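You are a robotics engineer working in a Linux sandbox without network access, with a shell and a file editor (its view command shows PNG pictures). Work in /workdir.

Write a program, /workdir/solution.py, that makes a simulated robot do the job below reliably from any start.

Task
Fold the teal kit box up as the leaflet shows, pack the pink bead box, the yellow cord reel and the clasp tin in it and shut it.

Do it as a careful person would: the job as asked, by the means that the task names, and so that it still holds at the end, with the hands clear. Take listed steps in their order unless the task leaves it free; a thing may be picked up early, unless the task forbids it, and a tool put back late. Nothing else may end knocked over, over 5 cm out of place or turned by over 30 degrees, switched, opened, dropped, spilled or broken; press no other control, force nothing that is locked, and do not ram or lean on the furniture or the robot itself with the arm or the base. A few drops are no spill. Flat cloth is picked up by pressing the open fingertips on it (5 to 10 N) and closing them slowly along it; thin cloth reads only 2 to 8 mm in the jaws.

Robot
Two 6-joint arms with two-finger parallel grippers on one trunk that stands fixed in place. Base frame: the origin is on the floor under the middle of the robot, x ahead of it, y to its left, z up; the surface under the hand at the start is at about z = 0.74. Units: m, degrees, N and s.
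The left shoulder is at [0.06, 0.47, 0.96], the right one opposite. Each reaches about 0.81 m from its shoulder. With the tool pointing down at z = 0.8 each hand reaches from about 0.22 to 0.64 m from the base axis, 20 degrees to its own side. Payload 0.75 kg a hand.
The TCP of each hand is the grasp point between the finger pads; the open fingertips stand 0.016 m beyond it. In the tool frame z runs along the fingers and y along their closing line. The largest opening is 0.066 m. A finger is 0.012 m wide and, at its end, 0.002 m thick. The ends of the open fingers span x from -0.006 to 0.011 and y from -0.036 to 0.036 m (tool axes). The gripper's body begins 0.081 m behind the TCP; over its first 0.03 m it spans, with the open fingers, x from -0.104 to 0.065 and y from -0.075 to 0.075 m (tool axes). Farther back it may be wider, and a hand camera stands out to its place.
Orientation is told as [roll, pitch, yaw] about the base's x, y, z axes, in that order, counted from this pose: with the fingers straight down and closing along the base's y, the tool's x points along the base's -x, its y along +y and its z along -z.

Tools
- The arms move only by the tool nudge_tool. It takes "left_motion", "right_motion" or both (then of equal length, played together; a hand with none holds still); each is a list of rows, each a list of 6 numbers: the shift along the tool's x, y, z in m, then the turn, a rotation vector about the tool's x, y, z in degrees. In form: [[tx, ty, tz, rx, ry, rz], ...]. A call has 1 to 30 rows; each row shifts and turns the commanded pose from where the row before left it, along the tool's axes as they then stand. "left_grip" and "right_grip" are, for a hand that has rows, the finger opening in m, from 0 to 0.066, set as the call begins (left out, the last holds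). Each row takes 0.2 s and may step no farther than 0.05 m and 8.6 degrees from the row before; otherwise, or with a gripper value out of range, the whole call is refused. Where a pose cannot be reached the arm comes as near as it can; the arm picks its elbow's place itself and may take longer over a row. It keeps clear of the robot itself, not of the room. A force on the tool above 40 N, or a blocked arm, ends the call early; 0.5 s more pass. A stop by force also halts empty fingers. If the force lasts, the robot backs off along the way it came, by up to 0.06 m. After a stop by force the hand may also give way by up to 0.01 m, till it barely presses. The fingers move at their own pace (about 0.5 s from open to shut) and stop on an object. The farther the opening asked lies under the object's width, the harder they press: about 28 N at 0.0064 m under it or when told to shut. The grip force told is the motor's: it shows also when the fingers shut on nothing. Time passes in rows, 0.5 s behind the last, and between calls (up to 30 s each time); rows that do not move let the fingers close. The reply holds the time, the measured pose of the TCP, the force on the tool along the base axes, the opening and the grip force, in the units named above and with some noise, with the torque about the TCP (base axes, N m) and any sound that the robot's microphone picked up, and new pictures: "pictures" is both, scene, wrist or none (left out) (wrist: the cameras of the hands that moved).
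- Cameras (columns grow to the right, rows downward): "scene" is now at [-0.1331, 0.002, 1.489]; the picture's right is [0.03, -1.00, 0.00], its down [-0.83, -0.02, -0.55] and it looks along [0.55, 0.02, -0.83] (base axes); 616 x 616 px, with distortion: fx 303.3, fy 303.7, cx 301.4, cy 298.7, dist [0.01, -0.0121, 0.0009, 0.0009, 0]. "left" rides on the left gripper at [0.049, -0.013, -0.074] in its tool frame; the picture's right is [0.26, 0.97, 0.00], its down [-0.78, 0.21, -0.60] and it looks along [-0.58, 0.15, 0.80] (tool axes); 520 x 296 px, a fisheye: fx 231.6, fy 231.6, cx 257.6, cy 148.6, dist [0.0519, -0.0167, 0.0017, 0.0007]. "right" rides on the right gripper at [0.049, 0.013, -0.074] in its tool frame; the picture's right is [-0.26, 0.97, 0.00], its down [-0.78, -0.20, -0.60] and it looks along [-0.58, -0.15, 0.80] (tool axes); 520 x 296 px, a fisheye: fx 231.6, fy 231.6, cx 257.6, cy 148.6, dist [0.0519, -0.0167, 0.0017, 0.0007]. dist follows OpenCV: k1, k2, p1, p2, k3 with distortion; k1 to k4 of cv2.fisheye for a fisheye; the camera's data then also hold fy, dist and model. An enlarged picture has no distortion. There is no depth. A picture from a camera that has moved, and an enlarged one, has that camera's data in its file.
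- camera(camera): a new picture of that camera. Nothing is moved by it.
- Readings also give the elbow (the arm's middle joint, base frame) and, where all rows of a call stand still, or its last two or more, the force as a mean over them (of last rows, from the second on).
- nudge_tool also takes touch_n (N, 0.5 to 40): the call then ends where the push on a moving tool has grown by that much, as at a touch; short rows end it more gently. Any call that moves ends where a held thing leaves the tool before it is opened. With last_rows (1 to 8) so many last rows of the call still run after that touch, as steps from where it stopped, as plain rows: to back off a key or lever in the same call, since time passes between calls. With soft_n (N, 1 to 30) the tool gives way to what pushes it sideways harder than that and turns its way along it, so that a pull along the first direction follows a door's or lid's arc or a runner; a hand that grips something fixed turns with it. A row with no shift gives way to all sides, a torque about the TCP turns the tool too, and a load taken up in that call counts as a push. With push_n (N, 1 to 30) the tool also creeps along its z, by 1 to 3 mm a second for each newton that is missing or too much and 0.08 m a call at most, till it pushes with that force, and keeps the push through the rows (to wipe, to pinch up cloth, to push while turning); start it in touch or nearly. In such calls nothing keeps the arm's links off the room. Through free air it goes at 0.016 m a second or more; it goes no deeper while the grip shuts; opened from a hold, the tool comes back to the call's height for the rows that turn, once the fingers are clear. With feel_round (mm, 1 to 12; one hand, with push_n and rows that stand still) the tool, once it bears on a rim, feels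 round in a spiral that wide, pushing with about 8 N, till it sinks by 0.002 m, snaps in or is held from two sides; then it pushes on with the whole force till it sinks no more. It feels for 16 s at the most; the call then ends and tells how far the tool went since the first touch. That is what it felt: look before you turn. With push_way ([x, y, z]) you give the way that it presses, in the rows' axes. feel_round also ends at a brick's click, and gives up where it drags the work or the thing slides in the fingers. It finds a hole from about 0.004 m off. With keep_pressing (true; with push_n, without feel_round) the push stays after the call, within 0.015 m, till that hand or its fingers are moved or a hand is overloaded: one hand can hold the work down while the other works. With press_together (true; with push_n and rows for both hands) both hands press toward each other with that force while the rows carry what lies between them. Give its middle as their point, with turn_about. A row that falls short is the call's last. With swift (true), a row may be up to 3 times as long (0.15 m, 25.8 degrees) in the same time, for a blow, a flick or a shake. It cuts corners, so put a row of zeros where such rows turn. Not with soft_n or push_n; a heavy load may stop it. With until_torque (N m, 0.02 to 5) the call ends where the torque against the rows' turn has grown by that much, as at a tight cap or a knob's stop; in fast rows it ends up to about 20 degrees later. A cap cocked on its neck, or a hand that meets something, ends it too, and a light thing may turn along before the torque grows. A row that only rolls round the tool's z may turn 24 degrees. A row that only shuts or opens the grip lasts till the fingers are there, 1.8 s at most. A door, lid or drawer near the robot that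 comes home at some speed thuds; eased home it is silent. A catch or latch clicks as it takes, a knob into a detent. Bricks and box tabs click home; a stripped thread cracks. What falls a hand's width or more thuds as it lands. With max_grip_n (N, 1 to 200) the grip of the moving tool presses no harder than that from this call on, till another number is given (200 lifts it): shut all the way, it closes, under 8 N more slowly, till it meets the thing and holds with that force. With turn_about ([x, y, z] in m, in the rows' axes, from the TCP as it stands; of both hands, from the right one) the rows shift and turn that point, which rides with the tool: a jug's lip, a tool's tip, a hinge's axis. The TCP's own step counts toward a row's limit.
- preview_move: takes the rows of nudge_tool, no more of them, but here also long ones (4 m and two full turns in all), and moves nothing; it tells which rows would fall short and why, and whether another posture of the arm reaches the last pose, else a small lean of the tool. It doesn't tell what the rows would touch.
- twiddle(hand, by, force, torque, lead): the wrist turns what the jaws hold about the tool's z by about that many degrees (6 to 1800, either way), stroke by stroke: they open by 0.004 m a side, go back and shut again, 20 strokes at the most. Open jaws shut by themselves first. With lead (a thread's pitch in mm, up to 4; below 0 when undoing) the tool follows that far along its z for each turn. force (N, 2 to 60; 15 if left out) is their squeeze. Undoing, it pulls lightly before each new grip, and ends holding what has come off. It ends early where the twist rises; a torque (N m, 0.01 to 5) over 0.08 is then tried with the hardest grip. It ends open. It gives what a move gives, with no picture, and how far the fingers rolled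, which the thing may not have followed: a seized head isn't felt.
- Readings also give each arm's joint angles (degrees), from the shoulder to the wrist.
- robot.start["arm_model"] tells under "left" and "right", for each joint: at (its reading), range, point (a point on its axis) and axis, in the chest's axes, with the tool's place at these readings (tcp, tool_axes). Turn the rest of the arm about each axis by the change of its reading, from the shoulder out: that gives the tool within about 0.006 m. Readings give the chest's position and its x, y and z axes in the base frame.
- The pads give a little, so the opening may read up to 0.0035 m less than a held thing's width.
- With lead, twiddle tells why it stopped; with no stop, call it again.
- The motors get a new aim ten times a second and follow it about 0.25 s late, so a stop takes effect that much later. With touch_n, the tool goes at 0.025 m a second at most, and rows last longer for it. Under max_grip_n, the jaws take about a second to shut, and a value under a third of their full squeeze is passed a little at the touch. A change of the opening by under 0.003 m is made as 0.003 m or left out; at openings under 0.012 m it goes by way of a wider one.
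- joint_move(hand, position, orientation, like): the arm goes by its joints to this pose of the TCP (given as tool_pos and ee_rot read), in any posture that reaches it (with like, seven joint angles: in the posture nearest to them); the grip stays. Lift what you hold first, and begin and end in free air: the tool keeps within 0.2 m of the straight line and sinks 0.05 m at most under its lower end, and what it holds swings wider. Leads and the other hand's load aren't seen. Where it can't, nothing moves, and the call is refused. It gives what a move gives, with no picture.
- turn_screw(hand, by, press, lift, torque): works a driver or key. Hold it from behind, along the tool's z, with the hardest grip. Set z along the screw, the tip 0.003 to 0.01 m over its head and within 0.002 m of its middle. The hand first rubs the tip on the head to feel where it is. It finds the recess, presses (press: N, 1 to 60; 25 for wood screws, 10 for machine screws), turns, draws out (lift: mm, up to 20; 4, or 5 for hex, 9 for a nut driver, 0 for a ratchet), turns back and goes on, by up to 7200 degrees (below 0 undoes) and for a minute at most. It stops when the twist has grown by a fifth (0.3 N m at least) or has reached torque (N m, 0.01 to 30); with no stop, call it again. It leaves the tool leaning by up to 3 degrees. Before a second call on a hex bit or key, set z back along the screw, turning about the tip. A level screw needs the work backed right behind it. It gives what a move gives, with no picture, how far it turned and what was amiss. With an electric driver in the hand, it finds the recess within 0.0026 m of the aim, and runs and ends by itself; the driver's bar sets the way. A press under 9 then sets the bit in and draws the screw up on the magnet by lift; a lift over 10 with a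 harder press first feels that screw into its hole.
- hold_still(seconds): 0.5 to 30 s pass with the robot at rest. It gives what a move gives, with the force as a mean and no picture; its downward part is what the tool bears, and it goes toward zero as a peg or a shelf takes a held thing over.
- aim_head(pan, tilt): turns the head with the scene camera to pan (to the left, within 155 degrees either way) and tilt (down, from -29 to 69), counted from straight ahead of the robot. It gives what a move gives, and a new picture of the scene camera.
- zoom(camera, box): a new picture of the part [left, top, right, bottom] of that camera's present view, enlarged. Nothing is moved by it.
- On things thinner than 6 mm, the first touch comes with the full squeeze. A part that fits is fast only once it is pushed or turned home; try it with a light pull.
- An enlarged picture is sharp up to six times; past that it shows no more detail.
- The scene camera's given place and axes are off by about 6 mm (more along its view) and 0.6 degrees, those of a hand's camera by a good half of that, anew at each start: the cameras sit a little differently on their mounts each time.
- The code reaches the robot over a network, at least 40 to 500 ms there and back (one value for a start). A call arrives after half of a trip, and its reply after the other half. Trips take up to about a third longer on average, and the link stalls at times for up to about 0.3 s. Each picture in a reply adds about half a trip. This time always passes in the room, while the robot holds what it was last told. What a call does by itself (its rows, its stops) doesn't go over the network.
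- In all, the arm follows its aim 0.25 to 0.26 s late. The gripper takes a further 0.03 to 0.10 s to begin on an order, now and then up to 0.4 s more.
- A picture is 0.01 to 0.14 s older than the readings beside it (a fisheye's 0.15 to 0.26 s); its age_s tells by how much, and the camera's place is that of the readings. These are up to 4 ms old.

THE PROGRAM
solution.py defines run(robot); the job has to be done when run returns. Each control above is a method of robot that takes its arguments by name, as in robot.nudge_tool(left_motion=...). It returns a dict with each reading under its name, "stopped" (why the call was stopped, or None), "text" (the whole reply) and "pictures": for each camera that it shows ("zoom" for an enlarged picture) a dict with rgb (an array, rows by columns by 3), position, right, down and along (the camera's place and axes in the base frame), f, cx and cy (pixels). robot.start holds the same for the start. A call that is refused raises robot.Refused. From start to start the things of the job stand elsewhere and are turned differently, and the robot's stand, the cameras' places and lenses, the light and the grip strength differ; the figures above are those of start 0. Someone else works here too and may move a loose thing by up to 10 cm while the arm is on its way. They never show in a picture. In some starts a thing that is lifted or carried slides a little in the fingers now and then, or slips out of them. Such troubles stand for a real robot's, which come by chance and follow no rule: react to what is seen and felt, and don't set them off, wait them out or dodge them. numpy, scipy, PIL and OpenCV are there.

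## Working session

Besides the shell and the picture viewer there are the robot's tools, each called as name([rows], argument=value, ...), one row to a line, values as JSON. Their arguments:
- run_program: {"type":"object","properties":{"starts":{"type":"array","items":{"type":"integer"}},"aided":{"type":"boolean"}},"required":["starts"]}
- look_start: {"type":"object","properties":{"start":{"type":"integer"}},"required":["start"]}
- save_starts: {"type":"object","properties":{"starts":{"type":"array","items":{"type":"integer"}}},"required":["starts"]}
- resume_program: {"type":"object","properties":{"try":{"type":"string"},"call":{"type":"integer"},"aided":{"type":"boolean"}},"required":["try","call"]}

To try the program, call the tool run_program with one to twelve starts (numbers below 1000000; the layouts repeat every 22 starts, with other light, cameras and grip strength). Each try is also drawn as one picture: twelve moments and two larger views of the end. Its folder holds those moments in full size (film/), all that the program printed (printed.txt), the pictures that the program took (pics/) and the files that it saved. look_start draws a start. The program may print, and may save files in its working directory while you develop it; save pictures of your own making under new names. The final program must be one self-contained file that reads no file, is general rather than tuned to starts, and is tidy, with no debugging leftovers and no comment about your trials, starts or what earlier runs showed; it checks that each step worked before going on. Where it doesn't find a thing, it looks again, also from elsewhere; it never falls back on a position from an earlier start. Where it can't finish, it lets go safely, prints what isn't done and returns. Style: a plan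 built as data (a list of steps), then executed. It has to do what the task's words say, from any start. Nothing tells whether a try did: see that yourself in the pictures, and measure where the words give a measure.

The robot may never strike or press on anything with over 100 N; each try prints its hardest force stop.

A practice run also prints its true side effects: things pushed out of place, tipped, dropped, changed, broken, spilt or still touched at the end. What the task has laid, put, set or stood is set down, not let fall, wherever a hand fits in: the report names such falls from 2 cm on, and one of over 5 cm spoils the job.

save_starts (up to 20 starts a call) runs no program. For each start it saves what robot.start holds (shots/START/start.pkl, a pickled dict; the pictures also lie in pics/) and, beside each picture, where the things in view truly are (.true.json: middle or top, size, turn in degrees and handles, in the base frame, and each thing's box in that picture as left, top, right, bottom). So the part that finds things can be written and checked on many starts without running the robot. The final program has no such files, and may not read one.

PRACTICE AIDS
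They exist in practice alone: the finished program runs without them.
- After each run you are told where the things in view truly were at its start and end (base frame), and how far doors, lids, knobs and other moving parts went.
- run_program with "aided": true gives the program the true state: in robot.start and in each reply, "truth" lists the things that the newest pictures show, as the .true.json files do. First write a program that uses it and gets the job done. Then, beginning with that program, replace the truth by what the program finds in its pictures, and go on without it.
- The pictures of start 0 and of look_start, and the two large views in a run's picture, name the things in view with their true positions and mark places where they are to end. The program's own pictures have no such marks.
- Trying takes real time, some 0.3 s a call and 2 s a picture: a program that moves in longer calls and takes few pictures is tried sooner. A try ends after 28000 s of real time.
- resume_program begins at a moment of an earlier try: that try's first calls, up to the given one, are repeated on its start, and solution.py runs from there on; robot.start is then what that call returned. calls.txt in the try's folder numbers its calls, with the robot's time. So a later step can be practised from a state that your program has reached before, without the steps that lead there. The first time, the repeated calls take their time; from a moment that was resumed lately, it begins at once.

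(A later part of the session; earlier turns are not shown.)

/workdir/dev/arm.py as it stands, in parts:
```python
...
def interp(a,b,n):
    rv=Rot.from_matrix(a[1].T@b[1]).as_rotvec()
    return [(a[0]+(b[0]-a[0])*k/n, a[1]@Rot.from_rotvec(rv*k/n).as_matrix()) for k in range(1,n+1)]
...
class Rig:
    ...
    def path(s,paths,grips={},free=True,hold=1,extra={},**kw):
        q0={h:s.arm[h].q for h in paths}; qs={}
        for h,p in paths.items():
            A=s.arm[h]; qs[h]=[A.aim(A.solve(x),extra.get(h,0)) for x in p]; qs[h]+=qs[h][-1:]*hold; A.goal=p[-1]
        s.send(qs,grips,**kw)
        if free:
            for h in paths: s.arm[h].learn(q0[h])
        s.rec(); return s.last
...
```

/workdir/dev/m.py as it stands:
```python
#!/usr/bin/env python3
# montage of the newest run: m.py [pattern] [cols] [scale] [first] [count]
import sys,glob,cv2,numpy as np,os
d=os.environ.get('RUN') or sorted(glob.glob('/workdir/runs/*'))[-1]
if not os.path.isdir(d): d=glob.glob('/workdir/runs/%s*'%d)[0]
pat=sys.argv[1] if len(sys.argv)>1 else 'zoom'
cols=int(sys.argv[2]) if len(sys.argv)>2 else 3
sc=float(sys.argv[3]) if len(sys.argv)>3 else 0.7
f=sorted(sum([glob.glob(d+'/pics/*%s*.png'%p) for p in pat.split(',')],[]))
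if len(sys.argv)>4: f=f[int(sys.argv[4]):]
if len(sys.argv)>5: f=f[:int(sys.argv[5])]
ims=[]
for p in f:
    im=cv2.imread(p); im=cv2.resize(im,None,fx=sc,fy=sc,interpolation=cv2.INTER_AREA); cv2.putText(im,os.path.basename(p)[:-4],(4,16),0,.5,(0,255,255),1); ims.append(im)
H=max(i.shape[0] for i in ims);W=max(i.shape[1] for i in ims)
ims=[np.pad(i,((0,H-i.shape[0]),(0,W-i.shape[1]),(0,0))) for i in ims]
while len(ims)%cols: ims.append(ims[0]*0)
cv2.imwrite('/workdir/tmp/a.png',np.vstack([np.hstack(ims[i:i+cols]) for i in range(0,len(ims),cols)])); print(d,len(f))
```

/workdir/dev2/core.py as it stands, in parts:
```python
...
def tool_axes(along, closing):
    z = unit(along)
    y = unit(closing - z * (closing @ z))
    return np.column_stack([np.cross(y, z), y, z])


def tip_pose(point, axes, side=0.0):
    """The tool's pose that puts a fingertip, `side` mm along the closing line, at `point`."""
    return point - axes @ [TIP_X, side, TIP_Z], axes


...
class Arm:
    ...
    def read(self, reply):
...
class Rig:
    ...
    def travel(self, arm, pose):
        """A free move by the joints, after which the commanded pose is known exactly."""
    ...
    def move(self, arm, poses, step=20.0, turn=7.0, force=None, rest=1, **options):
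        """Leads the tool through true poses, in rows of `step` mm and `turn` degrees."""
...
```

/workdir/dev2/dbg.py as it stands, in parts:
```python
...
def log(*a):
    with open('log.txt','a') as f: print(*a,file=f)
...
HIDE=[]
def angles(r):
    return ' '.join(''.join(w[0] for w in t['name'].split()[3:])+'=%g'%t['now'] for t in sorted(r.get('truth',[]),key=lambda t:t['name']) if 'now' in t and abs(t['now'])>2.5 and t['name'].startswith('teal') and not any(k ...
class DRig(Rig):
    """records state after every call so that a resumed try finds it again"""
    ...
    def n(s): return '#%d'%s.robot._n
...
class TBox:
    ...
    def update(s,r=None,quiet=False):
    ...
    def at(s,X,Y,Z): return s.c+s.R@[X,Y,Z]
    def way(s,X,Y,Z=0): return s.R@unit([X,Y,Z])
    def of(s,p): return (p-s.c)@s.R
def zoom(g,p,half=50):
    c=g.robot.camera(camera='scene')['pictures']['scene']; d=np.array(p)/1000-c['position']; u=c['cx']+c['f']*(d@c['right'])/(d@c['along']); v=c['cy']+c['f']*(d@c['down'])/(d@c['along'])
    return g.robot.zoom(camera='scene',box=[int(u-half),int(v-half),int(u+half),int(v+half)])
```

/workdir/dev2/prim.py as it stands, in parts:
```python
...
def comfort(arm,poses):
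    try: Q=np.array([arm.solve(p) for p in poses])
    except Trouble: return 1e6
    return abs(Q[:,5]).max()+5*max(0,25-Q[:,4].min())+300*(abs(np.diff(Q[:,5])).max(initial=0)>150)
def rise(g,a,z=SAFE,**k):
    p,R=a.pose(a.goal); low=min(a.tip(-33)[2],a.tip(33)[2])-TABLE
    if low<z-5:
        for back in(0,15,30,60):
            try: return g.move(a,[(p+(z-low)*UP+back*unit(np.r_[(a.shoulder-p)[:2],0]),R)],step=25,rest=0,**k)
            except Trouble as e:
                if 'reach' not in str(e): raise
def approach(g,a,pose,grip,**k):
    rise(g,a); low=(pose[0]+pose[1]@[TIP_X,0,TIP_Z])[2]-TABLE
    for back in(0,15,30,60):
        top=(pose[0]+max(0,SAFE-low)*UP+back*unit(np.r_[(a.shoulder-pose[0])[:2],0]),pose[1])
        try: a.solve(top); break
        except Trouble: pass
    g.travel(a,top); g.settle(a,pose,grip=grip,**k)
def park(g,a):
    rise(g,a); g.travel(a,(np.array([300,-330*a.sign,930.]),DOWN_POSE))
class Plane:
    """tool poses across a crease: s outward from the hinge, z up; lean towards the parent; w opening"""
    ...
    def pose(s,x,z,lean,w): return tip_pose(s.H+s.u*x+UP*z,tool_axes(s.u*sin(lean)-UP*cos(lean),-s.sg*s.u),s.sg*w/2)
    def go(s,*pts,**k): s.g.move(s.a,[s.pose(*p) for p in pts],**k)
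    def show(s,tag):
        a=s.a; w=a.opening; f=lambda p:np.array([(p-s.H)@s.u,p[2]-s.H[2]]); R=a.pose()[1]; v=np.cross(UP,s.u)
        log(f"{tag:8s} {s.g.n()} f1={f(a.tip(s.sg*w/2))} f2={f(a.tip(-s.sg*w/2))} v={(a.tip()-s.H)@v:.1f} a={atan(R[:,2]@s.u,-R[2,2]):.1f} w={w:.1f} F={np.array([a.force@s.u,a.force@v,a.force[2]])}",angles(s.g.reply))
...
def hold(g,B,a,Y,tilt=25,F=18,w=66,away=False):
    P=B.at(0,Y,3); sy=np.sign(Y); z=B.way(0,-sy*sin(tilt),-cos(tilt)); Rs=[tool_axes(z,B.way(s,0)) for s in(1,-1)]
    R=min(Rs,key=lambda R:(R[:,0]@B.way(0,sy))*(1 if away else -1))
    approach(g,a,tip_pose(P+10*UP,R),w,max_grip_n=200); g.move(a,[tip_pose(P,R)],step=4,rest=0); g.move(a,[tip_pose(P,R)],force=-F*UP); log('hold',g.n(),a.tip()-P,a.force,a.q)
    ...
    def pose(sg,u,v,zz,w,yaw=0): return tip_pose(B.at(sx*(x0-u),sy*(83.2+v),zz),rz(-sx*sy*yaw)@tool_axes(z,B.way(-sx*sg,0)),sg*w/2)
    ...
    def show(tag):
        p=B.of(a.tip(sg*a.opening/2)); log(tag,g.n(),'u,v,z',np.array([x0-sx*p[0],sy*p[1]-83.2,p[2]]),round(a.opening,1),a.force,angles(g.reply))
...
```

resume_program(try="049_start8", call=423, aided=true)

```text
start 8: the program ran to its end; ended at 1292 s after 278 calls; force stops 0; side effects: none; picture: runs/051_start8/film.png
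truly, at the start (base frame, m): teal kit box middle [0.446, 0.062, 0.741], turned 180.0 degrees; pink bead box middle [0.488, 0.357, 0.75], turned -105.0 degrees; teal kit box inside top [0.446, 0.06, 0.743], turned 180.0 degrees; yellow cord reel middle [0.666, 0.228, 0.75], turned 134.0 degrees; clasp tin middle [0.611, -0.292, 0.749], turned 34.0 degrees; teal kit box right lid wing middle [0.344, -0.163, 0.741], turned to 0.0 degrees (shut 90.0, open 0.0); teal kit box right back ear middle [0.333, -0.051, 0.741], turned to 0.0 degrees (shut 90.0, open 0.0); teal kit box lid middle [0.446, -0.16, 0.741], turned to 0.0 degrees (shut 90.0, open 0.0); teal kit box back wall middle [0.446, -0.052, 0.741], turned to -0.0 degrees (shut 90.0, open 0.0); teal kit box right front ear middle [0.333, 0.174, 0.741], turned to -0.0 degrees (shut 90.0, open 0.0); teal kit box wall top middle [0.446, 0.205, 0.741], turned to -0.0 degrees (shut 90.0, open 0.0); teal kit box inner wall middle [0.446, 0.234, 0.741], turned to -0.0 degrees (shut 90.0, open 0.0); teal kit box front wall middle [0.446, 0.175, 0.741], turned to -0.0 degrees (shut 90.0, open 0.0); teal kit box lid flap middle [0.446, -0.263, 0.741], turned to 0.0 degrees (shut 90.0, open 0.0); teal kit box right side middle [0.333, 0.062, 0.741], turned to -0.0 degrees (shut 90.0, open 0.0); teal kit box left lid wing middle [0.549, -0.163, 0.741], turned to 0.0 degrees (shut 90.0, open 0.0)
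truly, at the end (base frame, m): teal kit box middle [0.394, 0.094, 0.742], turned 176.0 degrees; pink bead box middle [0.488, 0.357, 0.75], turned -105.0 degrees; teal kit box inside top [0.394, 0.092, 0.743], turned 176.0 degrees; yellow cord reel middle [0.666, 0.228, 0.75], turned 134.0 degrees; clasp tin middle [0.611, -0.292, 0.749], turned 34.0 degrees; teal kit box lid flap middle [0.374, -0.205, 0.763], turned to 98.3 degrees (shut 90.0, open 0.0); teal kit box wall top middle [0.4, 0.177, 0.795], turned to 82.9 degrees (shut 90.0, open 0.0); teal kit box front wall middle [0.4, 0.181, 0.768], turned to 89.5 degrees (shut 90.0, open 0.0); teal kit box inner wall middle [0.399, 0.173, 0.769], turned to 96.3 degrees (shut 90.0, open 0.0); teal kit box right lid wing middle [0.296, -0.125, 0.762], turned to 87.9 degrees (shut 90.0, open 0.0); teal kit box left front ear middle [0.457, 0.173, 0.768], turned to 89.6 degrees (shut 90.0, open 0.0); teal kit box right side middle [0.308, 0.1, 0.768], turned to 89.9 degrees (shut 90.0, open 0.0); teal kit box lid middle [0.379, -0.127, 0.741], turned to 0.0 degrees (shut 90.0, open 0.0); teal kit box left lid wing middle [0.461, -0.136, 0.762], turned to 88.8 degrees (shut 90.0, open 0.0); teal kit box left side middle [0.481, 0.088, 0.768], turned to 89.1 degrees (shut 90.0, open 0.0); teal kit box right back ear middle [0.331, 0.013, 0.768], turned to 86.4 degrees (shut 90.0, open 0.0)
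truly, parts that move: teal kit box right lid wing turns from 90 (shut) to 0 (open) degrees: 0 at the start, 0 to 158.4 on the way, 87.9 at the end; teal kit box right back ear turns from 90 (shut) to 0 (open) degrees: 0 at the start, 0 to 87.2 on the way, 86.4 at the end; teal kit box lid turns from 90 (shut) to 0 (open) degrees: 0 at the start, -0.1 to 0.2 on the way, 0 at the end; teal kit box back wall turns from 90 (shut) to 0 (open) degrees: -0 at the start, -0.4 to -0 on the way, -0 at the end; teal kit box right front ear turns from 90 (shut) to 0 (open) degrees: -0 at the start, -0 to 89.6 on the way, 89.6 at the end; teal kit box wall top turns from 90 (shut) to 0 (open) degrees: -0 at the start, -0 to 82.9 on the way, 82.9 at the end; teal kit box inner wall turns from 90 (shut) to 0 (open) degrees: -0 at the start, -0 to 96.4 on the way, 96.3 at the end; teal kit box front wall turns from 90 (shut) to 0 (open) degrees: -0 at the start, -0 to 89.5 on the way, 89.5 at the end
```

```bash
cd /workdir; dev/l | cut -c1-200
```

```text
resumed /workdir/runs/050_start8/st.pkl
box #2 [381.4  85.5] 0.3 6 fw=89.5 iw=96.4 lbe=87.2 ls=89.7 rbe=87.2 rfe=89.6 rs=90.5 wt=82.8
box #5 [381.4  85.5] 0.3 6 
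rlw   #10 th0=0 x1=-17 lean 23: th=36 w=58.9 (plan 56.4) f1=-16.9 N=18 S=6 18/0 13/0 13/0 -2/1 rest=13
      box #14 [380.6  84.7] 0.3
rlw   #20 th0=13 x1=-17 lean 42: th=70 w=51.0 (plan 48.8) f1=-13.7 N=19 S=7 19/7 13/7 11/5 10/4 -2/4 rest=34
      box #25 [386.1  87.5] 0.9
rlw   #34 th0=34 x1=-23 lean 42: th=129 w=16.1 (plan 18.2) f1=-19.6 N=20 S=0 20/1 14/1 11/-3 10/-4 9/-5 9/-6 10/-6 -1/-5 rest=70
      box #42 [390.6  88.7] 1.0
rlw   #52 th0=70 x1=-44 lean 38: th=158 w=15.0 (plan 18.0) f1=-39.9 N=20 S=0 20/-1 12/-2 13/-4 10/-6 8/-8 10/-8 11/-9 9/-9 -1/-8 rest=88
      box #61 [398.2  91.5] 1.5
llw   #69 th0=1 x1=-17 lean 23: th=33 w=55.7 (plan 56.4) f1=-17.3 N=22 S=4 22/-0 17/-0 15/0 -2/0 rest=12
      box #73 [398.6  90.7] 0.9
llw   #81 th0=12 x1=-17 lean 42: th=69 w=50.3 (plan 49.3) f1=-19.3 N=19 S=6 19/2 13/2 11/2 11/2 -2/2 rest=33
      box #86 [392.4  84.7] -0.3
llw   #95 th0=33 x1=-23 lean 42: th=127 w=15.4 (plan 18.0) f1=-21.0 N=21 S=0 21/-0 12/-0 11/-0 15/-1 11/-1 9/-1 10/-1 -2/-2 rest=68
      box #103 [390.9  83.6] -0.7
llw   #113 th0=68 x1=-43 lean 38: th=157 w=15.0 (plan 17.6) f1=-40.4 N=19 S=0 19/-2 15/-2 11/-2 10/-3 9/-3 9/-3 12/-4 10/-4 -1/-4 rest=86
      box #122 [387.1  83.1] -1.3
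llw   #132 th0=86 x1=-44 lean 38: th=158 w=16.2 (plan 18.0) f1=-42.2 N=16 S=0 16/-1 16/-1 11/-1 12/-2 10/-3 12/-3 10/-3 -2/-2 rest=89
      box #140 [384.6  81.7] -1.7
lf    #147 th0=0 x1=-16 lean 23: th=32 w=52.1 (plan 56.5) f1=-7.6 N=25 S=2 25/4 17/4 11/-1 -3/-1 rest=10
      box #151 [386.4  82.8] -1.8
lf    #156 th0=10 x1=-16 lean 42: th=65 w=49.7 (plan 50.2) f1=-14.4 N=20 S=5 20/2 14/2 11/0 9/-1 -2/-1 rest=31
      box #161 [386.6  83.5] -1.7
lf    #168 th0=31 x1=-22 lean 42: th=106 w=30.4 (plan 38.2) f1=-20.6 N=15 S=0 15/1 17/1 15/1 12/-1 10/-2 11/-2 -2/-2 rest=56
      box #175 [388.2  85.4] -1.9
lf    #183 th0=56 x1=-35 lean 42: th=132 w=23.4 (plan 26.7) f1=-33.1 N=18 S=0 18/2 15/2 13/0 11/-2 11/-3 9/-3 10/-4 -2/-3 rest=73
      box #191 [389.1  88.4] -1.9
lf    #202 th0=73 x1=-45 lean 38: th=164 w=10.1 (plan 8.7) f1=-40.7 N=20 S=13 20/-2 11/-4 12/-6 10/-9 10/-10 10/-10 10/-11 12/-11 -1/-9 rest=93
      box #211 [392.6  97.9] -2.2
lf    #223 th0=93 x1=-45 lean 38: th=164 w=10.3 (plan 8.7) f1=-41.8 N=22 S=12 22/-4 12/-6 8/-9 9/-10 11/-11 10/-12 10/-12 12/-12 -2/-11 rest=96
      box #232 [394.1  95.7] -2.7
lf    #244 th0=96 x1=-45 lean 38: th=165 w=9.8 (plan 8.7) f1=-42.2 N=21 S=12 21/-3 13/-3 10/-7 9/-8 10/-9 10/-11 10/-11 11/-11 -1/-10 rest=98
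      box #253 [394.1  94.4] -3.2
lf    #265 th0=98 x1=-45 lean 38: th=165 w=10.1 (plan 8.7) f1=-41.8 N=22 S=12 22/-3 12/-4 9/-7 8/-9 10/-10 11/-11 11/-11 11/-11 -2/-9 rest=98
      box #274 [394.2  94. ] -3.8
box #277 [394.1  94. ] -3.8 7 llw=88.8 lf=98.3 rlw=87.9
```

```bash
cd /workdir; tail -4 runs/051_start8/calls.txt; cat >> dev2/prim.py <<'E'
def lidpt(bw,ld,r,off=1.5):
    """point on the lid's outer face: s outward from the back hinge, z"""
    d=lambda t:np.array([cos(t),sin(t)])
    return np.array([0,1.5])+53.2*d(bw)+r*d(bw+ld)+off*d(bw+ld-90)
def lid1(g,B,a):
    G=Plane(g,a,B.at(0,-86.6,0),B.way(0,-1),leans=(0,-20,-42)); log('--- lid1',G.sg); k=dict(pictures='wrist'); l=-42; w=66
    f1=lambda p:(p[0]-w*cos(l),p[1]-w*sin(l),l,w)
    approach(g,a,G.pose(*f1((228,10))),66); G.go(f1((227,0)),step=4,force=-3*UP); G.show('down')
    G.go(f1((208,0)),step=4,force=-3*UP-3*G.u,**k); G.show('in')
    G.go(*[f1(lidpt(t*.7,t*.3,154)) for t in(3,8,15)],step=6,force=-2*G.u,**k); G.show('15')
    G.go(*[f1(lidpt(t-8,8,152)) for t in(25,35,45)],step=12,**k); G.show('45')
    G.go(*[f1(lidpt(t-10,10,150)) for t in(55,65,75,85,95,102)],step=15,**k); G.show('102')
    G.go(*[f1(lidpt(t,0,150)) for t in(85,75,65,55,45,35,25)],step=20,**k); G.show('25')
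    G.go(f1(lidpt(25,0,185)),step=20,**k); G.show('out')
def lid2(g,B,a):
    G=Plane(g,a,B.at(0,-86.6,0),B.way(0,-1),leans=(0,-20,-48)); log('--- lid2',G.sg); k=dict(pictures='wrist'); l=-48
    bw,ld=B.ang['bw'],B.ang['l']
    g.travel(a,G.pose(*lidpt(bw,ld,195,20),l,0)); G.go(*[(*lidpt(bw,ld,195,20),l,0)]*3,grip=0,max_grip_n=200); G.go((*lidpt(bw,ld,150,22),l,0),**k); G.show('under')
    G.go(*[(*lidpt(t-10,10,r),l,0) for t,r in((55,148),(65,146),(75,143),(85,138),(95,130),(102,122))],step=15,**k); G.show('102')
    for t in(30,50,65,75,82,88,91):
        G.go((*lidpt(90,t,120),np.interp(t,[20,70],[l,-35]),0),step=8,force=-UP*(3 if t<90 else 12)*(t>60),**k); G.show('ld%d'%t)
    G.go((*lidpt(90,90,120,60),-35,0),step=8,**k); G.show('up')
def prop(g,B,a,F=14):
    G=Plane(g,a,B.at(0,86.6,0),B.way(0,1),leans=(0,-20,-30)); approach(g,a,G.pose(-2,68,-30,0),0); G.go((-2,56,-30,0),step=4,rest=0); G.go((-2,56,-30,0),force=-F*UP); G.show('prop')
E
cat > solution.py <<'E'
import sys; sys.path.insert(0,'/workdir/dev2')
from prim import *
@guard
def run(robot):
    g=DRig(robot); B=TBox(g); a=g.R; HIDE.extend(['ear','side','wall top','inner','front'])
    hold(g,B,g.L,10); B.update(); lid1(g,B,a); rise(g,g.L); B.update(); zoom(g,B.at(0,-100,60),90)
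    prop(g,B,g.L); lid2(g,B,a); park(g,a); park(g,g.L); B.update(); zoom(g,B.at(0,0,30),70)
E
```

```text
698 1290.3 s joint_move
699 1290.7 s camera
700 1291.4 s camera
701 1292.0 s zoom
```

resume_program(try="051_start8", call=698, aided=true)

```text
start 8: the program ran to its end; ended at 1308 s after 10 calls; force stops 1, the hardest at 40 N; side effects: kb box is still touched; picture: runs/052_start8/film.png
truly, at the start (base frame, m): teal kit box middle [0.446, 0.062, 0.741], turned 180.0 degrees; pink bead box middle [0.488, 0.357, 0.75], turned -105.0 degrees; teal kit box inside top [0.446, 0.06, 0.743], turned 180.0 degrees; yellow cord reel middle [0.666, 0.228, 0.75], turned 134.0 degrees; clasp tin middle [0.611, -0.292, 0.749], turned 34.0 degrees; teal kit box right lid wing middle [0.344, -0.163, 0.741], turned to 0.0 degrees (shut 90.0, open 0.0); teal kit box right back ear middle [0.333, -0.051, 0.741], turned to 0.0 degrees (shut 90.0, open 0.0); teal kit box lid middle [0.446, -0.16, 0.741], turned to 0.0 degrees (shut 90.0, open 0.0); teal kit box back wall middle [0.446, -0.052, 0.741], turned to -0.0 degrees (shut 90.0, open 0.0); teal kit box right front ear middle [0.333, 0.174, 0.741], turned to -0.0 degrees (shut 90.0, open 0.0); teal kit box wall top middle [0.446, 0.205, 0.741], turned to -0.0 degrees (shut 90.0, open 0.0); teal kit box inner wall middle [0.446, 0.234, 0.741], turned to -0.0 degrees (shut 90.0, open 0.0); teal kit box front wall middle [0.446, 0.175, 0.741], turned to -0.0 degrees (shut 90.0, open 0.0); teal kit box lid flap middle [0.446, -0.263, 0.741], turned to 0.0 degrees (shut 90.0, open 0.0); teal kit box right side middle [0.333, 0.062, 0.741], turned to -0.0 degrees (shut 90.0, open 0.0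); teal kit box left lid wing middle [0.549, -0.163, 0.741], turned to 0.0 degrees (shut 90.0, open 0.0)
truly, at the end (base frame, m): teal kit box middle [0.394, 0.094, 0.741], turned 176.0 degrees; pink bead box middle [0.488, 0.357, 0.75], turned -105.0 degrees; teal kit box inside top [0.394, 0.093, 0.743], turned 176.0 degrees; yellow cord reel middle [0.666, 0.228, 0.75], turned 134.0 degrees; clasp tin middle [0.611, -0.292, 0.749], turned 34.0 degrees; teal kit box lid flap middle [0.374, -0.205, 0.763], turned to 98.2 degrees (shut 90.0, open 0.0); teal kit box inner wall middle [0.399, 0.174, 0.769], turned to 96.3 degrees (shut 90.0, open 0.0); teal kit box front wall middle [0.4, 0.181, 0.768], turned to 89.5 degrees (shut 90.0, open 0.0); teal kit box wall top middle [0.399, 0.178, 0.795], turned to 82.9 degrees (shut 90.0, open 0.0); teal kit box lid middle [0.379, -0.127, 0.742], turned to -0.1 degrees (shut 90.0, open 0.0); teal kit box right side middle [0.307, 0.1, 0.768], turned to 89.9 degrees (shut 90.0, open 0.0); teal kit box right front ear middle [0.342, 0.181, 0.768], turned to 89.6 degrees (shut 90.0, open 0.0); teal kit box left side middle [0.481, 0.088, 0.768], turned to 89.0 degrees (shut 90.0, open 0.0); teal kit box left front ear middle [0.457, 0.174, 0.768], turned to 89.6 degrees (shut 90.0, open 0.0); teal kit box left lid wing middle [0.461, -0.136, 0.762], turned to 88.8 degrees (shut 90.0, open 0.0); teal kit box right back ear middle [0.331, 0.013, 0.768], turned to 86.4 degrees (shut 90.0, open 0.0)
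truly, parts that move: teal kit box right lid wing turns from 90 (shut) to 0 (open) degrees: 0 at the start, 0 to 158.4 on the way, 87.9 at the end; teal kit box right back ear turns from 90 (shut) to 0 (open) degrees: 0 at the start, 0 to 87.2 on the way, 86.4 at the end; teal kit box lid turns from 90 (shut) to 0 (open) degrees: 0 at the start, -0.1 to 0.2 on the way, -0.1 at the end; teal kit box back wall turns from 90 (shut) to 0 (open) degrees: -0 at the start, -0.4 to -0 on the way, 0 at the end; teal kit box right front ear turns from 90 (shut) to 0 (open) degrees: -0 at the start, -0 to 89.6 on the way, 89.6 at the end; teal kit box wall top turns from 90 (shut) to 0 (open) degrees: -0 at the start, -0 to 82.9 on the way, 82.9 at the end; teal kit box inner wall turns from 90 (shut) to 0 (open) degrees: -0 at the start, -0 to 96.4 on the way, 96.3 at the end; teal kit box front wall turns from 90 (shut) to 0 (open) degrees: -0 at the start, -0 to 89.5 on the way, 89.5 at the end
```

```bash
cd /workdir; dev/l | cut -c1-200
```

```text
resumed /workdir/runs/051_start8/st.pkl
box #2 [394.   93.9] -4.0 4 fw=89.5 iw=96.3 llw=88.8 ls=89.1 lf=98.3 rbe=86.4 rfe=89.6 rlw=87.9 rs=89.9 wt=82.9
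hold #6 [-1.  -0.2 -0.2] [ 5.1 -6.5 17.5] [ 39.1  38.1  97.9  37.3  35.7 -84. ]
box #7 [394.1  94.1] -3.8 7 lf=98.3
--- lid1 1
down     #10 f1=[180.3  45.5] f2=[229.1   1.9] v=-1.0 a=-41.8 w=65.4 F=[10.9 -6.3 14.7] llw=88.8 lf=98.2
    > stopped in row 5 (right hand): the force on the tool passed its limit at 40 N (the readings are from after the stop); the commanded pose is now the measured one
FAIL [('run', 149), ('run', 6), ('lid1', 161), ('go', 30), ('move', 239)] Trouble('stopped in row 5 (right hand): the force on the tool passed its limit at 40 N (the readings are from after the stop);
```

```bash
cd /workdir; cat >> dev2/prim.py <<'E'
def lid0(g,B,a,sx=-1,r=64,top=52):
    G=Plane(g,a,B.at(sx*82,-86.6,0),B.way(0,-1)); log('--- lid0'); k=dict(pictures='wrist')
    def P(bw,ld,l,up=0):
        s,z=lidpt(bw,ld,r,-26); return tip_pose(G.H+G.u*s+UP*(z+up),tool_axes(G.u*sin(l)-UP*cos(l),B.way(sg,0)))
    c={}
    for sg in(1,-1): c[sg]=comfort(a,[P(0,0,0),P(40,10,10)])
    sg=min(c,key=c.get); log(c)
    def show(t): log(t,g.n(),B.of(a.tip()),round(a.opening,1),a.force,angles(g.reply))
    approach(g,a,P(0,0,-10),26); g.move(a,[P(0,0,-10)]*4,grip=0,max_grip_n=10,**k); show('grip')
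    for t in(10,30,top):
        g.move(a,[P(.9*u,.1*u,-10+u*.4) for u in np.linspace(t-10,t,3)[1:]],step=8,**k); show('t%d'%t)
    g.move(a,[P(.9*u,.1*u,-10+u*.4) for u in(40,30,22)],step=10,**k); show('back')
    g.move(a,[P(20,2,-1)]*3,grip=26,**k); show('open')
    g.move(a,[P(20,2,-1,50)],**k); show('up')
E
cat > solution.py <<'E'
import sys; sys.path.insert(0,'/workdir/dev2')
from prim import *
@guard
def run(robot):
    g=DRig(robot); B=TBox(g); a=g.R; HIDE.extend(['ear','side','wall top','inner','front'])
    hold(g,B,g.L,10); B.update(); lid0(g,B,a); park(g,a); B.update(); zoom(g,B.at(0,-100,60),90)
E
```

```text
(no output)
```

resume_program(try="051_start8", call=698, aided=true)

```text
start 8: the program ran to its end; ended at 1326 s after 20 calls; force stops 0; side effects: kb box is still touched; picture: runs/053_start8/film.png
truly, at the start (base frame, m): teal kit box middle [0.446, 0.062, 0.741], turned 180.0 degrees; pink bead box middle [0.488, 0.357, 0.75], turned -105.0 degrees; teal kit box inside top [0.446, 0.06, 0.743], turned 180.0 degrees; yellow cord reel middle [0.666, 0.228, 0.75], turned 134.0 degrees; clasp tin middle [0.611, -0.292, 0.749], turned 34.0 degrees; teal kit box right lid wing middle [0.344, -0.163, 0.741], turned to 0.0 degrees (shut 90.0, open 0.0); teal kit box right back ear middle [0.333, -0.051, 0.741], turned to 0.0 degrees (shut 90.0, open 0.0); teal kit box lid middle [0.446, -0.16, 0.741], turned to 0.0 degrees (shut 90.0, open 0.0); teal kit box back wall middle [0.446, -0.052, 0.741], turned to -0.0 degrees (shut 90.0, open 0.0); teal kit box right front ear middle [0.333, 0.174, 0.741], turned to -0.0 degrees (shut 90.0, open 0.0); teal kit box wall top middle [0.446, 0.205, 0.741], turned to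 -0.0 degrees (shut 90.0, open 0.0); teal kit box inner wall middle [0.446, 0.234, 0.741], turned to -0.0 degrees (shut 90.0, open 0.0); teal kit box front wall middle [0.446, 0.175, 0.741], turned to -0.0 degrees (shut 90.0, open 0.0); teal kit box lid flap middle [0.446, -0.263, 0.741], turned to 0.0 degrees (shut 90.0, open 0.0); teal kit box right side middle [0.333, 0.062, 0.741], turned to -0.0 degrees (shut 90.0, open 0.0); teal kit box left lid wing middle [0.549, -0.163, 0.741], turned to 0.0 degrees (shut 90.0, open 0.0)
truly, at the end (base frame, m): teal kit box middle [0.393, 0.095, 0.741], turned 176.0 degrees; pink bead box middle [0.488, 0.357, 0.75], turned -105.0 degrees; teal kit box inside top [0.393, 0.093, 0.743], turned 176.0 degrees; yellow cord reel middle [0.666, 0.228, 0.75], turned 134.0 degrees; clasp tin middle [0.611, -0.292, 0.749], turned 34.0 degrees; teal kit box inner wall middle [0.399, 0.174, 0.769], turned to 96.3 degrees (shut 90.0, open 0.0); teal kit box front wall middle [0.399, 0.181, 0.768], turned to 89.5 degrees (shut 90.0, open 0.0); teal kit box wall top middle [0.399, 0.178, 0.795], turned to 82.9 degrees (shut 90.0, open 0.0); teal kit box right side middle [0.307, 0.101, 0.768], turned to 89.9 degrees (shut 90.0, open 0.0); teal kit box left side middle [0.48, 0.089, 0.768], turned to 89.0 degrees (shut 90.0, open 0.0); teal kit box left front ear middle [0.457, 0.174, 0.769], turned to 89.6 degrees (shut 90.0, open 0.0); teal kit box right back ear middle [0.33, 0.014, 0.768], turned to 86.8 degrees (shut 90.0, open 0.0); teal kit box left back ear middle [0.445, 0.006, 0.768], turned to 86.5 degrees (shut 90.0, open 0.0); teal kit box back wall middle [0.385, -0.018, 0.747], turned to 11.2 degrees (shut 90.0, open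 0.0); teal kit box lid flap middle [0.373, -0.197, 0.8], turned to 98.2 degrees (shut 90.0, open 0.0); teal kit box lid middle [0.378, -0.124, 0.766], turned to -1.4 degrees (shut 90.0, open 0.0)
truly, parts that move: teal kit box right lid wing turns from 90 (shut) to 0 (open) degrees: 0 at the start, 0 to 90.4 on the way, 88.3 at the end; teal kit box right back ear turns from 90 (shut) to 0 (open) degrees: 0 at the start, 0 to 86.8 on the way, 86.8 at the end; teal kit box lid turns from 90 (shut) to 0 (open) degrees: 0 at the start, -3 to 4.7 on the way, -1.4 at the end; teal kit box back wall turns from 90 (shut) to 0 (open) degrees: -0 at the start, -0 to 45.3 on the way, 11.2 at the end; teal kit box right front ear turns from 90 (shut) to 0 (open) degrees: -0 at the start, -0 to -0 on the way, -0 at the end; teal kit box wall top turns from 90 (shut) to 0 (open) degrees: -0 at the start, -0 to 82.9 on the way, 82.9 at the end; teal kit box inner wall turns from 90 (shut) to 0 (open) degrees: -0 at the start, -0 to 96.3 on the way, 96.3 at the end; teal kit box front wall turns from 90 (shut) to 0 (open) degrees: -0 at the start, -0 to 89.5 on the way, 89.5 at the end
```

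```bash
cd /workdir; dev/l | cut -c1-200
```

```text
resumed /workdir/runs/052_start8/st.pkl
box #2 [394.1  94. ] -3.8 7 fw=89.5 iw=96.3 llw=88.8 ls=89.1 lf=98.3 rbe=86.4 rlw=87.9 rs=89.9 wt=82.9
hold #6 [-1.1 -0.1 -0.2] [ 5.  -6.3 17.2] [ 39.2  38.   98.1  37.4  35.4 -83.7]
box #7 [394.1  94.1] -4.0 7 lf=98.3 rlw=87.9
--- lid0
{1: np.float64(156.13063825388224), -1: np.float64(29.546301979515892)}
grip #10 [ -82.8 -203.7   26.2] 2.4 [1.  1.1 1.7] lf=98.2 rlw=88.9
t10 #11 [ -83.2 -198.9   44.3] 2.4 [-1.7 -1.9 -2.1] bw=10.5 l=-3 lf=98.2 rlw=89.4
t30 #12 [ -82.7 -179.1   76.5] 2.3 [-1.5 -2.5 -2.9] bw=26.3 lf=98.2 rlw=89.6
t52 #13 [ -82.4 -144.6  104. ] 2.3 [-2.7 -8.  -2.8] bw=45.3 l=3.3 lf=98.2 rlw=90.4
back #14 [ -82.9 -183.9   68.6] 2.3 [ 2.5  5.2 -0.8] bw=19.1 l=4.7 lf=98.2 rlw=90
open #15 [ -81.1 -185.1   68.7] 26.3 [-0.4 -0.8  0.3] bw=11.2 lf=98.2 rlw=88.3
up #16 [ -81.8 -187.3  116.8] 26.3 [ 0.1 -1.7 -2.2] bw=11.2 lf=98.2 rlw=88.3
box #19 [393.2  94.8] -4.0 5 bw=11.2 lf=98.2 rlw=88.3
```

```bash
cd /workdir; python3 - <<'E'
s=open('dev2/prim.py').read()
a=s.index("    approach(g,a,G.pose(*f1((228,10))),66)"); b=s.index("    G.go(*[f1(lidpt(t-8,8,152))")
s=s[:a]+'''    bw,ld=B.ang['bw'],B.ang['l']
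    approach(g,a,G.pose(*f1(lidpt(bw,ld,174,20))),66); G.go(f1(lidpt(bw,ld,150,20)),**k); G.show('under')
'''+s[b:]
open('dev2/prim.py','w').write(s)
E
cat > solution.py <<'E'
import sys; sys.path.insert(0,'/workdir/dev2')
from prim import *
@guard
def run(robot):
    g=DRig(robot); B=TBox(g); a=g.R; HIDE.extend(['ear','side','wall top','inner','front'])
    lid1(g,B,a); rise(g,g.L); B.update(); zoom(g,B.at(0,-100,60),90)
    prop(g,B,g.L); lid2(g,B,a); park(g,a); park(g,g.L); B.update(); zoom(g,B.at(0,0,30),70)
E
```

```text
(no output)
```

resume_program(try="053_start8", call=715, aided=true)

```text
start 8: the program ran to its end; ended at 1399 s after 37 calls; force stops 0; side effects: none; picture: runs/054_start8/film.png
truly, at the start (base frame, m): teal kit box middle [0.446, 0.062, 0.741], turned 180.0 degrees; pink bead box middle [0.488, 0.357, 0.75], turned -105.0 degrees; teal kit box inside top [0.446, 0.06, 0.743], turned 180.0 degrees; yellow cord reel middle [0.666, 0.228, 0.75], turned 134.0 degrees; clasp tin middle [0.611, -0.292, 0.749], turned 34.0 degrees; teal kit box right lid wing middle [0.344, -0.163, 0.741], turned to 0.0 degrees (shut 90.0, open 0.0); teal kit box right back ear middle [0.333, -0.051, 0.741], turned to 0.0 degrees (shut 90.0, open 0.0); teal kit box lid middle [0.446, -0.16, 0.741], turned to 0.0 degrees (shut 90.0, open 0.0); teal kit box back wall middle [0.446, -0.052, 0.741], turned to -0.0 degrees (shut 90.0, open 0.0); teal kit box right front ear middle [0.333, 0.174, 0.741], turned to -0.0 degrees (shut 90.0, open 0.0); teal kit box wall top middle [0.446, 0.205, 0.741], turned to -0.0 degrees (shut 90.0, open 0.0); teal kit box inner wall middle [0.446, 0.234, 0.741], turned to -0.0 degrees (shut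 90.0, open 0.0); teal kit box front wall middle [0.446, 0.175, 0.741], turned to -0.0 degrees (shut 90.0, open 0.0); teal kit box lid flap middle [0.446, -0.263, 0.741], turned to 0.0 degrees (shut 90.0, open 0.0); teal kit box right side middle [0.333, 0.062, 0.741], turned to -0.0 degrees (shut 90.0, open 0.0); teal kit box left lid wing middle [0.549, -0.163, 0.741], turned to 0.0 degrees (shut 90.0, open 0.0)
truly, at the end (base frame, m): teal kit box middle [0.394, 0.104, 0.741], turned 178.0 degrees; pink bead box middle [0.488, 0.357, 0.75], turned -105.0 degrees; teal kit box inside top [0.394, 0.102, 0.743], turned 178.0 degrees; yellow cord reel middle [0.666, 0.228, 0.75], turned 134.0 degrees; clasp tin middle [0.611, -0.292, 0.749], turned 34.0 degrees; teal kit box wall top middle [0.397, 0.187, 0.795], turned to 83.7 degrees (shut 90.0, open 0.0); teal kit box front wall middle [0.397, 0.19, 0.768], turned to 89.5 degrees (shut 90.0, open 0.0); teal kit box inner wall middle [0.397, 0.183, 0.769], turned to 95.5 degrees (shut 90.0, open 0.0); teal kit box right side middle [0.308, 0.106, 0.768], turned to 89.7 degrees (shut 90.0, open 0.0); teal kit box lid middle [0.391, -0.021, 0.862], turned to 40.2 degrees (shut 90.0, open 0.0); teal kit box left side middle [0.481, 0.101, 0.768], turned to 89.0 degrees (shut 90.0, open 0.0); teal kit box right lid wing middle [0.309, 0.002, 0.867], turned to 88.2 degrees (shut 90.0, open 0.0); teal kit box lid flap middle [0.391, -0.002, 0.944], turned to 90.0 degrees (shut 90.0, open 0.0); teal kit box right back ear middle [0.334, 0.021, 0.768], turned to 87.4 degrees (shut 90.0, open 0.0); teal kit box left lid wing middle [0.474, -0.003, 0.867], turned to 88.7 degrees (shut 90.0, open 0.0); teal kit box left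 back ear middle [0.449, 0.018, 0.769], turned to 87.7 degrees (shut 90.0, open 0.0)
truly, parts that move: teal kit box right lid wing turns from 90 (shut) to 0 (open) degrees: 0 at the start, 0 to 90.4 on the way, 88.2 at the end; teal kit box right back ear turns from 90 (shut) to 0 (open) degrees: 0 at the start, 0 to 90 on the way, 87.4 at the end; teal kit box lid turns from 90 (shut) to 0 (open) degrees: 0 at the start, -4.9 to 73.3 on the way, 40.2 at the end; teal kit box back wall turns from 90 (shut) to 0 (open) degrees: -0 at the start, -0 to 91.4 on the way, 48.1 at the end; teal kit box right front ear turns from 90 (shut) to 0 (open) degrees: -0 at the start, -0 to 90 on the way, 90 at the end; teal kit box wall top turns from 90 (shut) to 0 (open) degrees: -0 at the start, -0 to 83.7 on the way, 83.7 at the end; teal kit box inner wall turns from 90 (shut) to 0 (open) degrees: -0 at the start, -0 to 96.3 on the way, 95.5 at the end; teal kit box front wall turns from 90 (shut) to 0 (open) degrees: -0 at the start, -0 to 90.6 on the way, 89.5 at the end
```

```bash
cd /workdir; dev/l | cut -c1-200; python3 dev/m.py zoom 2 0.8
```

```text
resumed /workdir/runs/053_start8/st.pkl
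box #2 [393.2  94.8] -4.0 5 bw=11.2 fw=89.5 iw=96.3 lbe=86.5 ls=89 lf=98.2 rbe=86.8 rlw=88.3 rs=89.9 wt=82.9
--- lid1 1
under    #7 f1=[154.9  60.6] f2=[204.3  16.8] v=-2.8 a=-41.5 w=66.0 F=[ 2.1 -2.   1.3] llw=88.8 lf=98.2 rlw=88.3
45       #8 f1=[103.8 180.5] f2=[153.1 136.7] v=-1.3 a=-41.6 w=66.0 F=[ 0.8 -1.3 -3.2] llw=88.8 l=7 lf=98.2
102      #9 f1=[-78.7 244.9] f2=[-29.4 201.1] v=-0.1 a=-41.6 w=66.0 F=[ 5.4 -3.6 -0.3] bw=90.5 llw=88.8 l=10.9 lf=98.2
25       #10 f1=[135.5 130.3] f2=[184.7  86.3] v=-0.3 a=-41.8 w=66.0 F=[-0.7  0.3  1.7] llw=88.8 lf=98.2 rlw=88.3
out      #11 f1=[166.8 143.2] f2=[215.9  99.1] v=-1.3 a=-41.8 w=66.0 F=[-3.3  2.7 -1.6] bw=30.2 lf=76.1
box #13 [391.   96.9] -4.0 4 llw=88.8 lf=79.5 rlw=88.2
prop     #19 f1=[ 0.7 52.9] f2=[ 0.7 52.9] v=1.7 a=-29.5 w=0.0 F=[-1.6 -3.  14.2] llw=88.7 lf=79.6 rlw=88.2
--- lid2 1
under    #22 f1=[212.  12.] f2=[212.  12.] v=0.7 a=-47.2 w=0.0 F=[11.8 -3.3  2. ] llw=88.7 l=-4.9 lf=87.9 rlw=88.2
102      #23 f1=[-24.5 173.4] f2=[-24.5 173.4] v=-0.3 a=-47.8 w=0.0 F=[ 4.3 -2.5  0.3] bw=81.9 llw=88.7 l=19.9 lf=88.4 rlw=88.2
ld30     #24 f1=[-57.7 159.1] f2=[-57.7 159.1] v=0.5 a=-45.3 w=0.0 F=[ 5.2 -2.9  1.1] bw=90.5 llw=88.7 l=25.1 lf=88.4 rlw=88.2
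ld50     #25 f1=[-90. 135.] f2=[-90. 135.] v=0.5 a=-40.4 w=0.0 F=[ 4.7 -3.   1.6] bw=90.5 llw=88.7 l=45.4 lf=88.4 rlw=88.2
ld65     #26 f1=[-104.5  102.8] f2=[-104.5  102.8] v=-0.3 a=-35.8 w=0.0 F=[ 5.7 -2.5  1.7] bw=90.4 llw=88.7 l=63.5 lf=88.4 rlw=88.2
ld75     #27 f1=[-112.2   86. ] f2=[-112.2   86. ] v=0.0 a=-34.4 w=0.0 F=[10.8 -5.7  4.6] bw=90.5 llw=88.7 l=73.3 lf=89.4 rlw=88.2
ld82     #28 f1=[-117.7   87.8] f2=[-117.7   87.8] v=2.4 a=-35.3 w=0.0 F=[17.3 -7.1 14.6] bw=91 llw=88.7 l=72.8 lf=89.8 rlw=88.2
ld88     #29 f1=[-120.8   88.6] f2=[-120.8   88.6] v=3.7 a=-36.2 w=0.0 F=[ 26.8 -11.   21.5] bw=91.4 llw=88.7 l=72.4 lf=90.2 rlw=88.2
ld91     #30 f1=[-120.8   86.9] f2=[-120.8   86.9] v=6.0 a=-36.4 w=0.0 F=[20.8 -6.8 28. ] bw=91.4 llw=88.7 l=72.4 lf=90.1 rlw=88.2
up       #31 f1=[-119.   113.1] f2=[-119.   113.1] v=1.0 a=-34.8 w=0.0 F=[ 1.9 -0.5 -2. ] bw=89.9 llw=88.7 l=62.2 lf=90 rlw=88.2
box #36 [394.4 103.6] -1.7 4 llw=88.7 l=40.2 lf=90 rlw=88.2
/workdir/runs/054_start8 2
```

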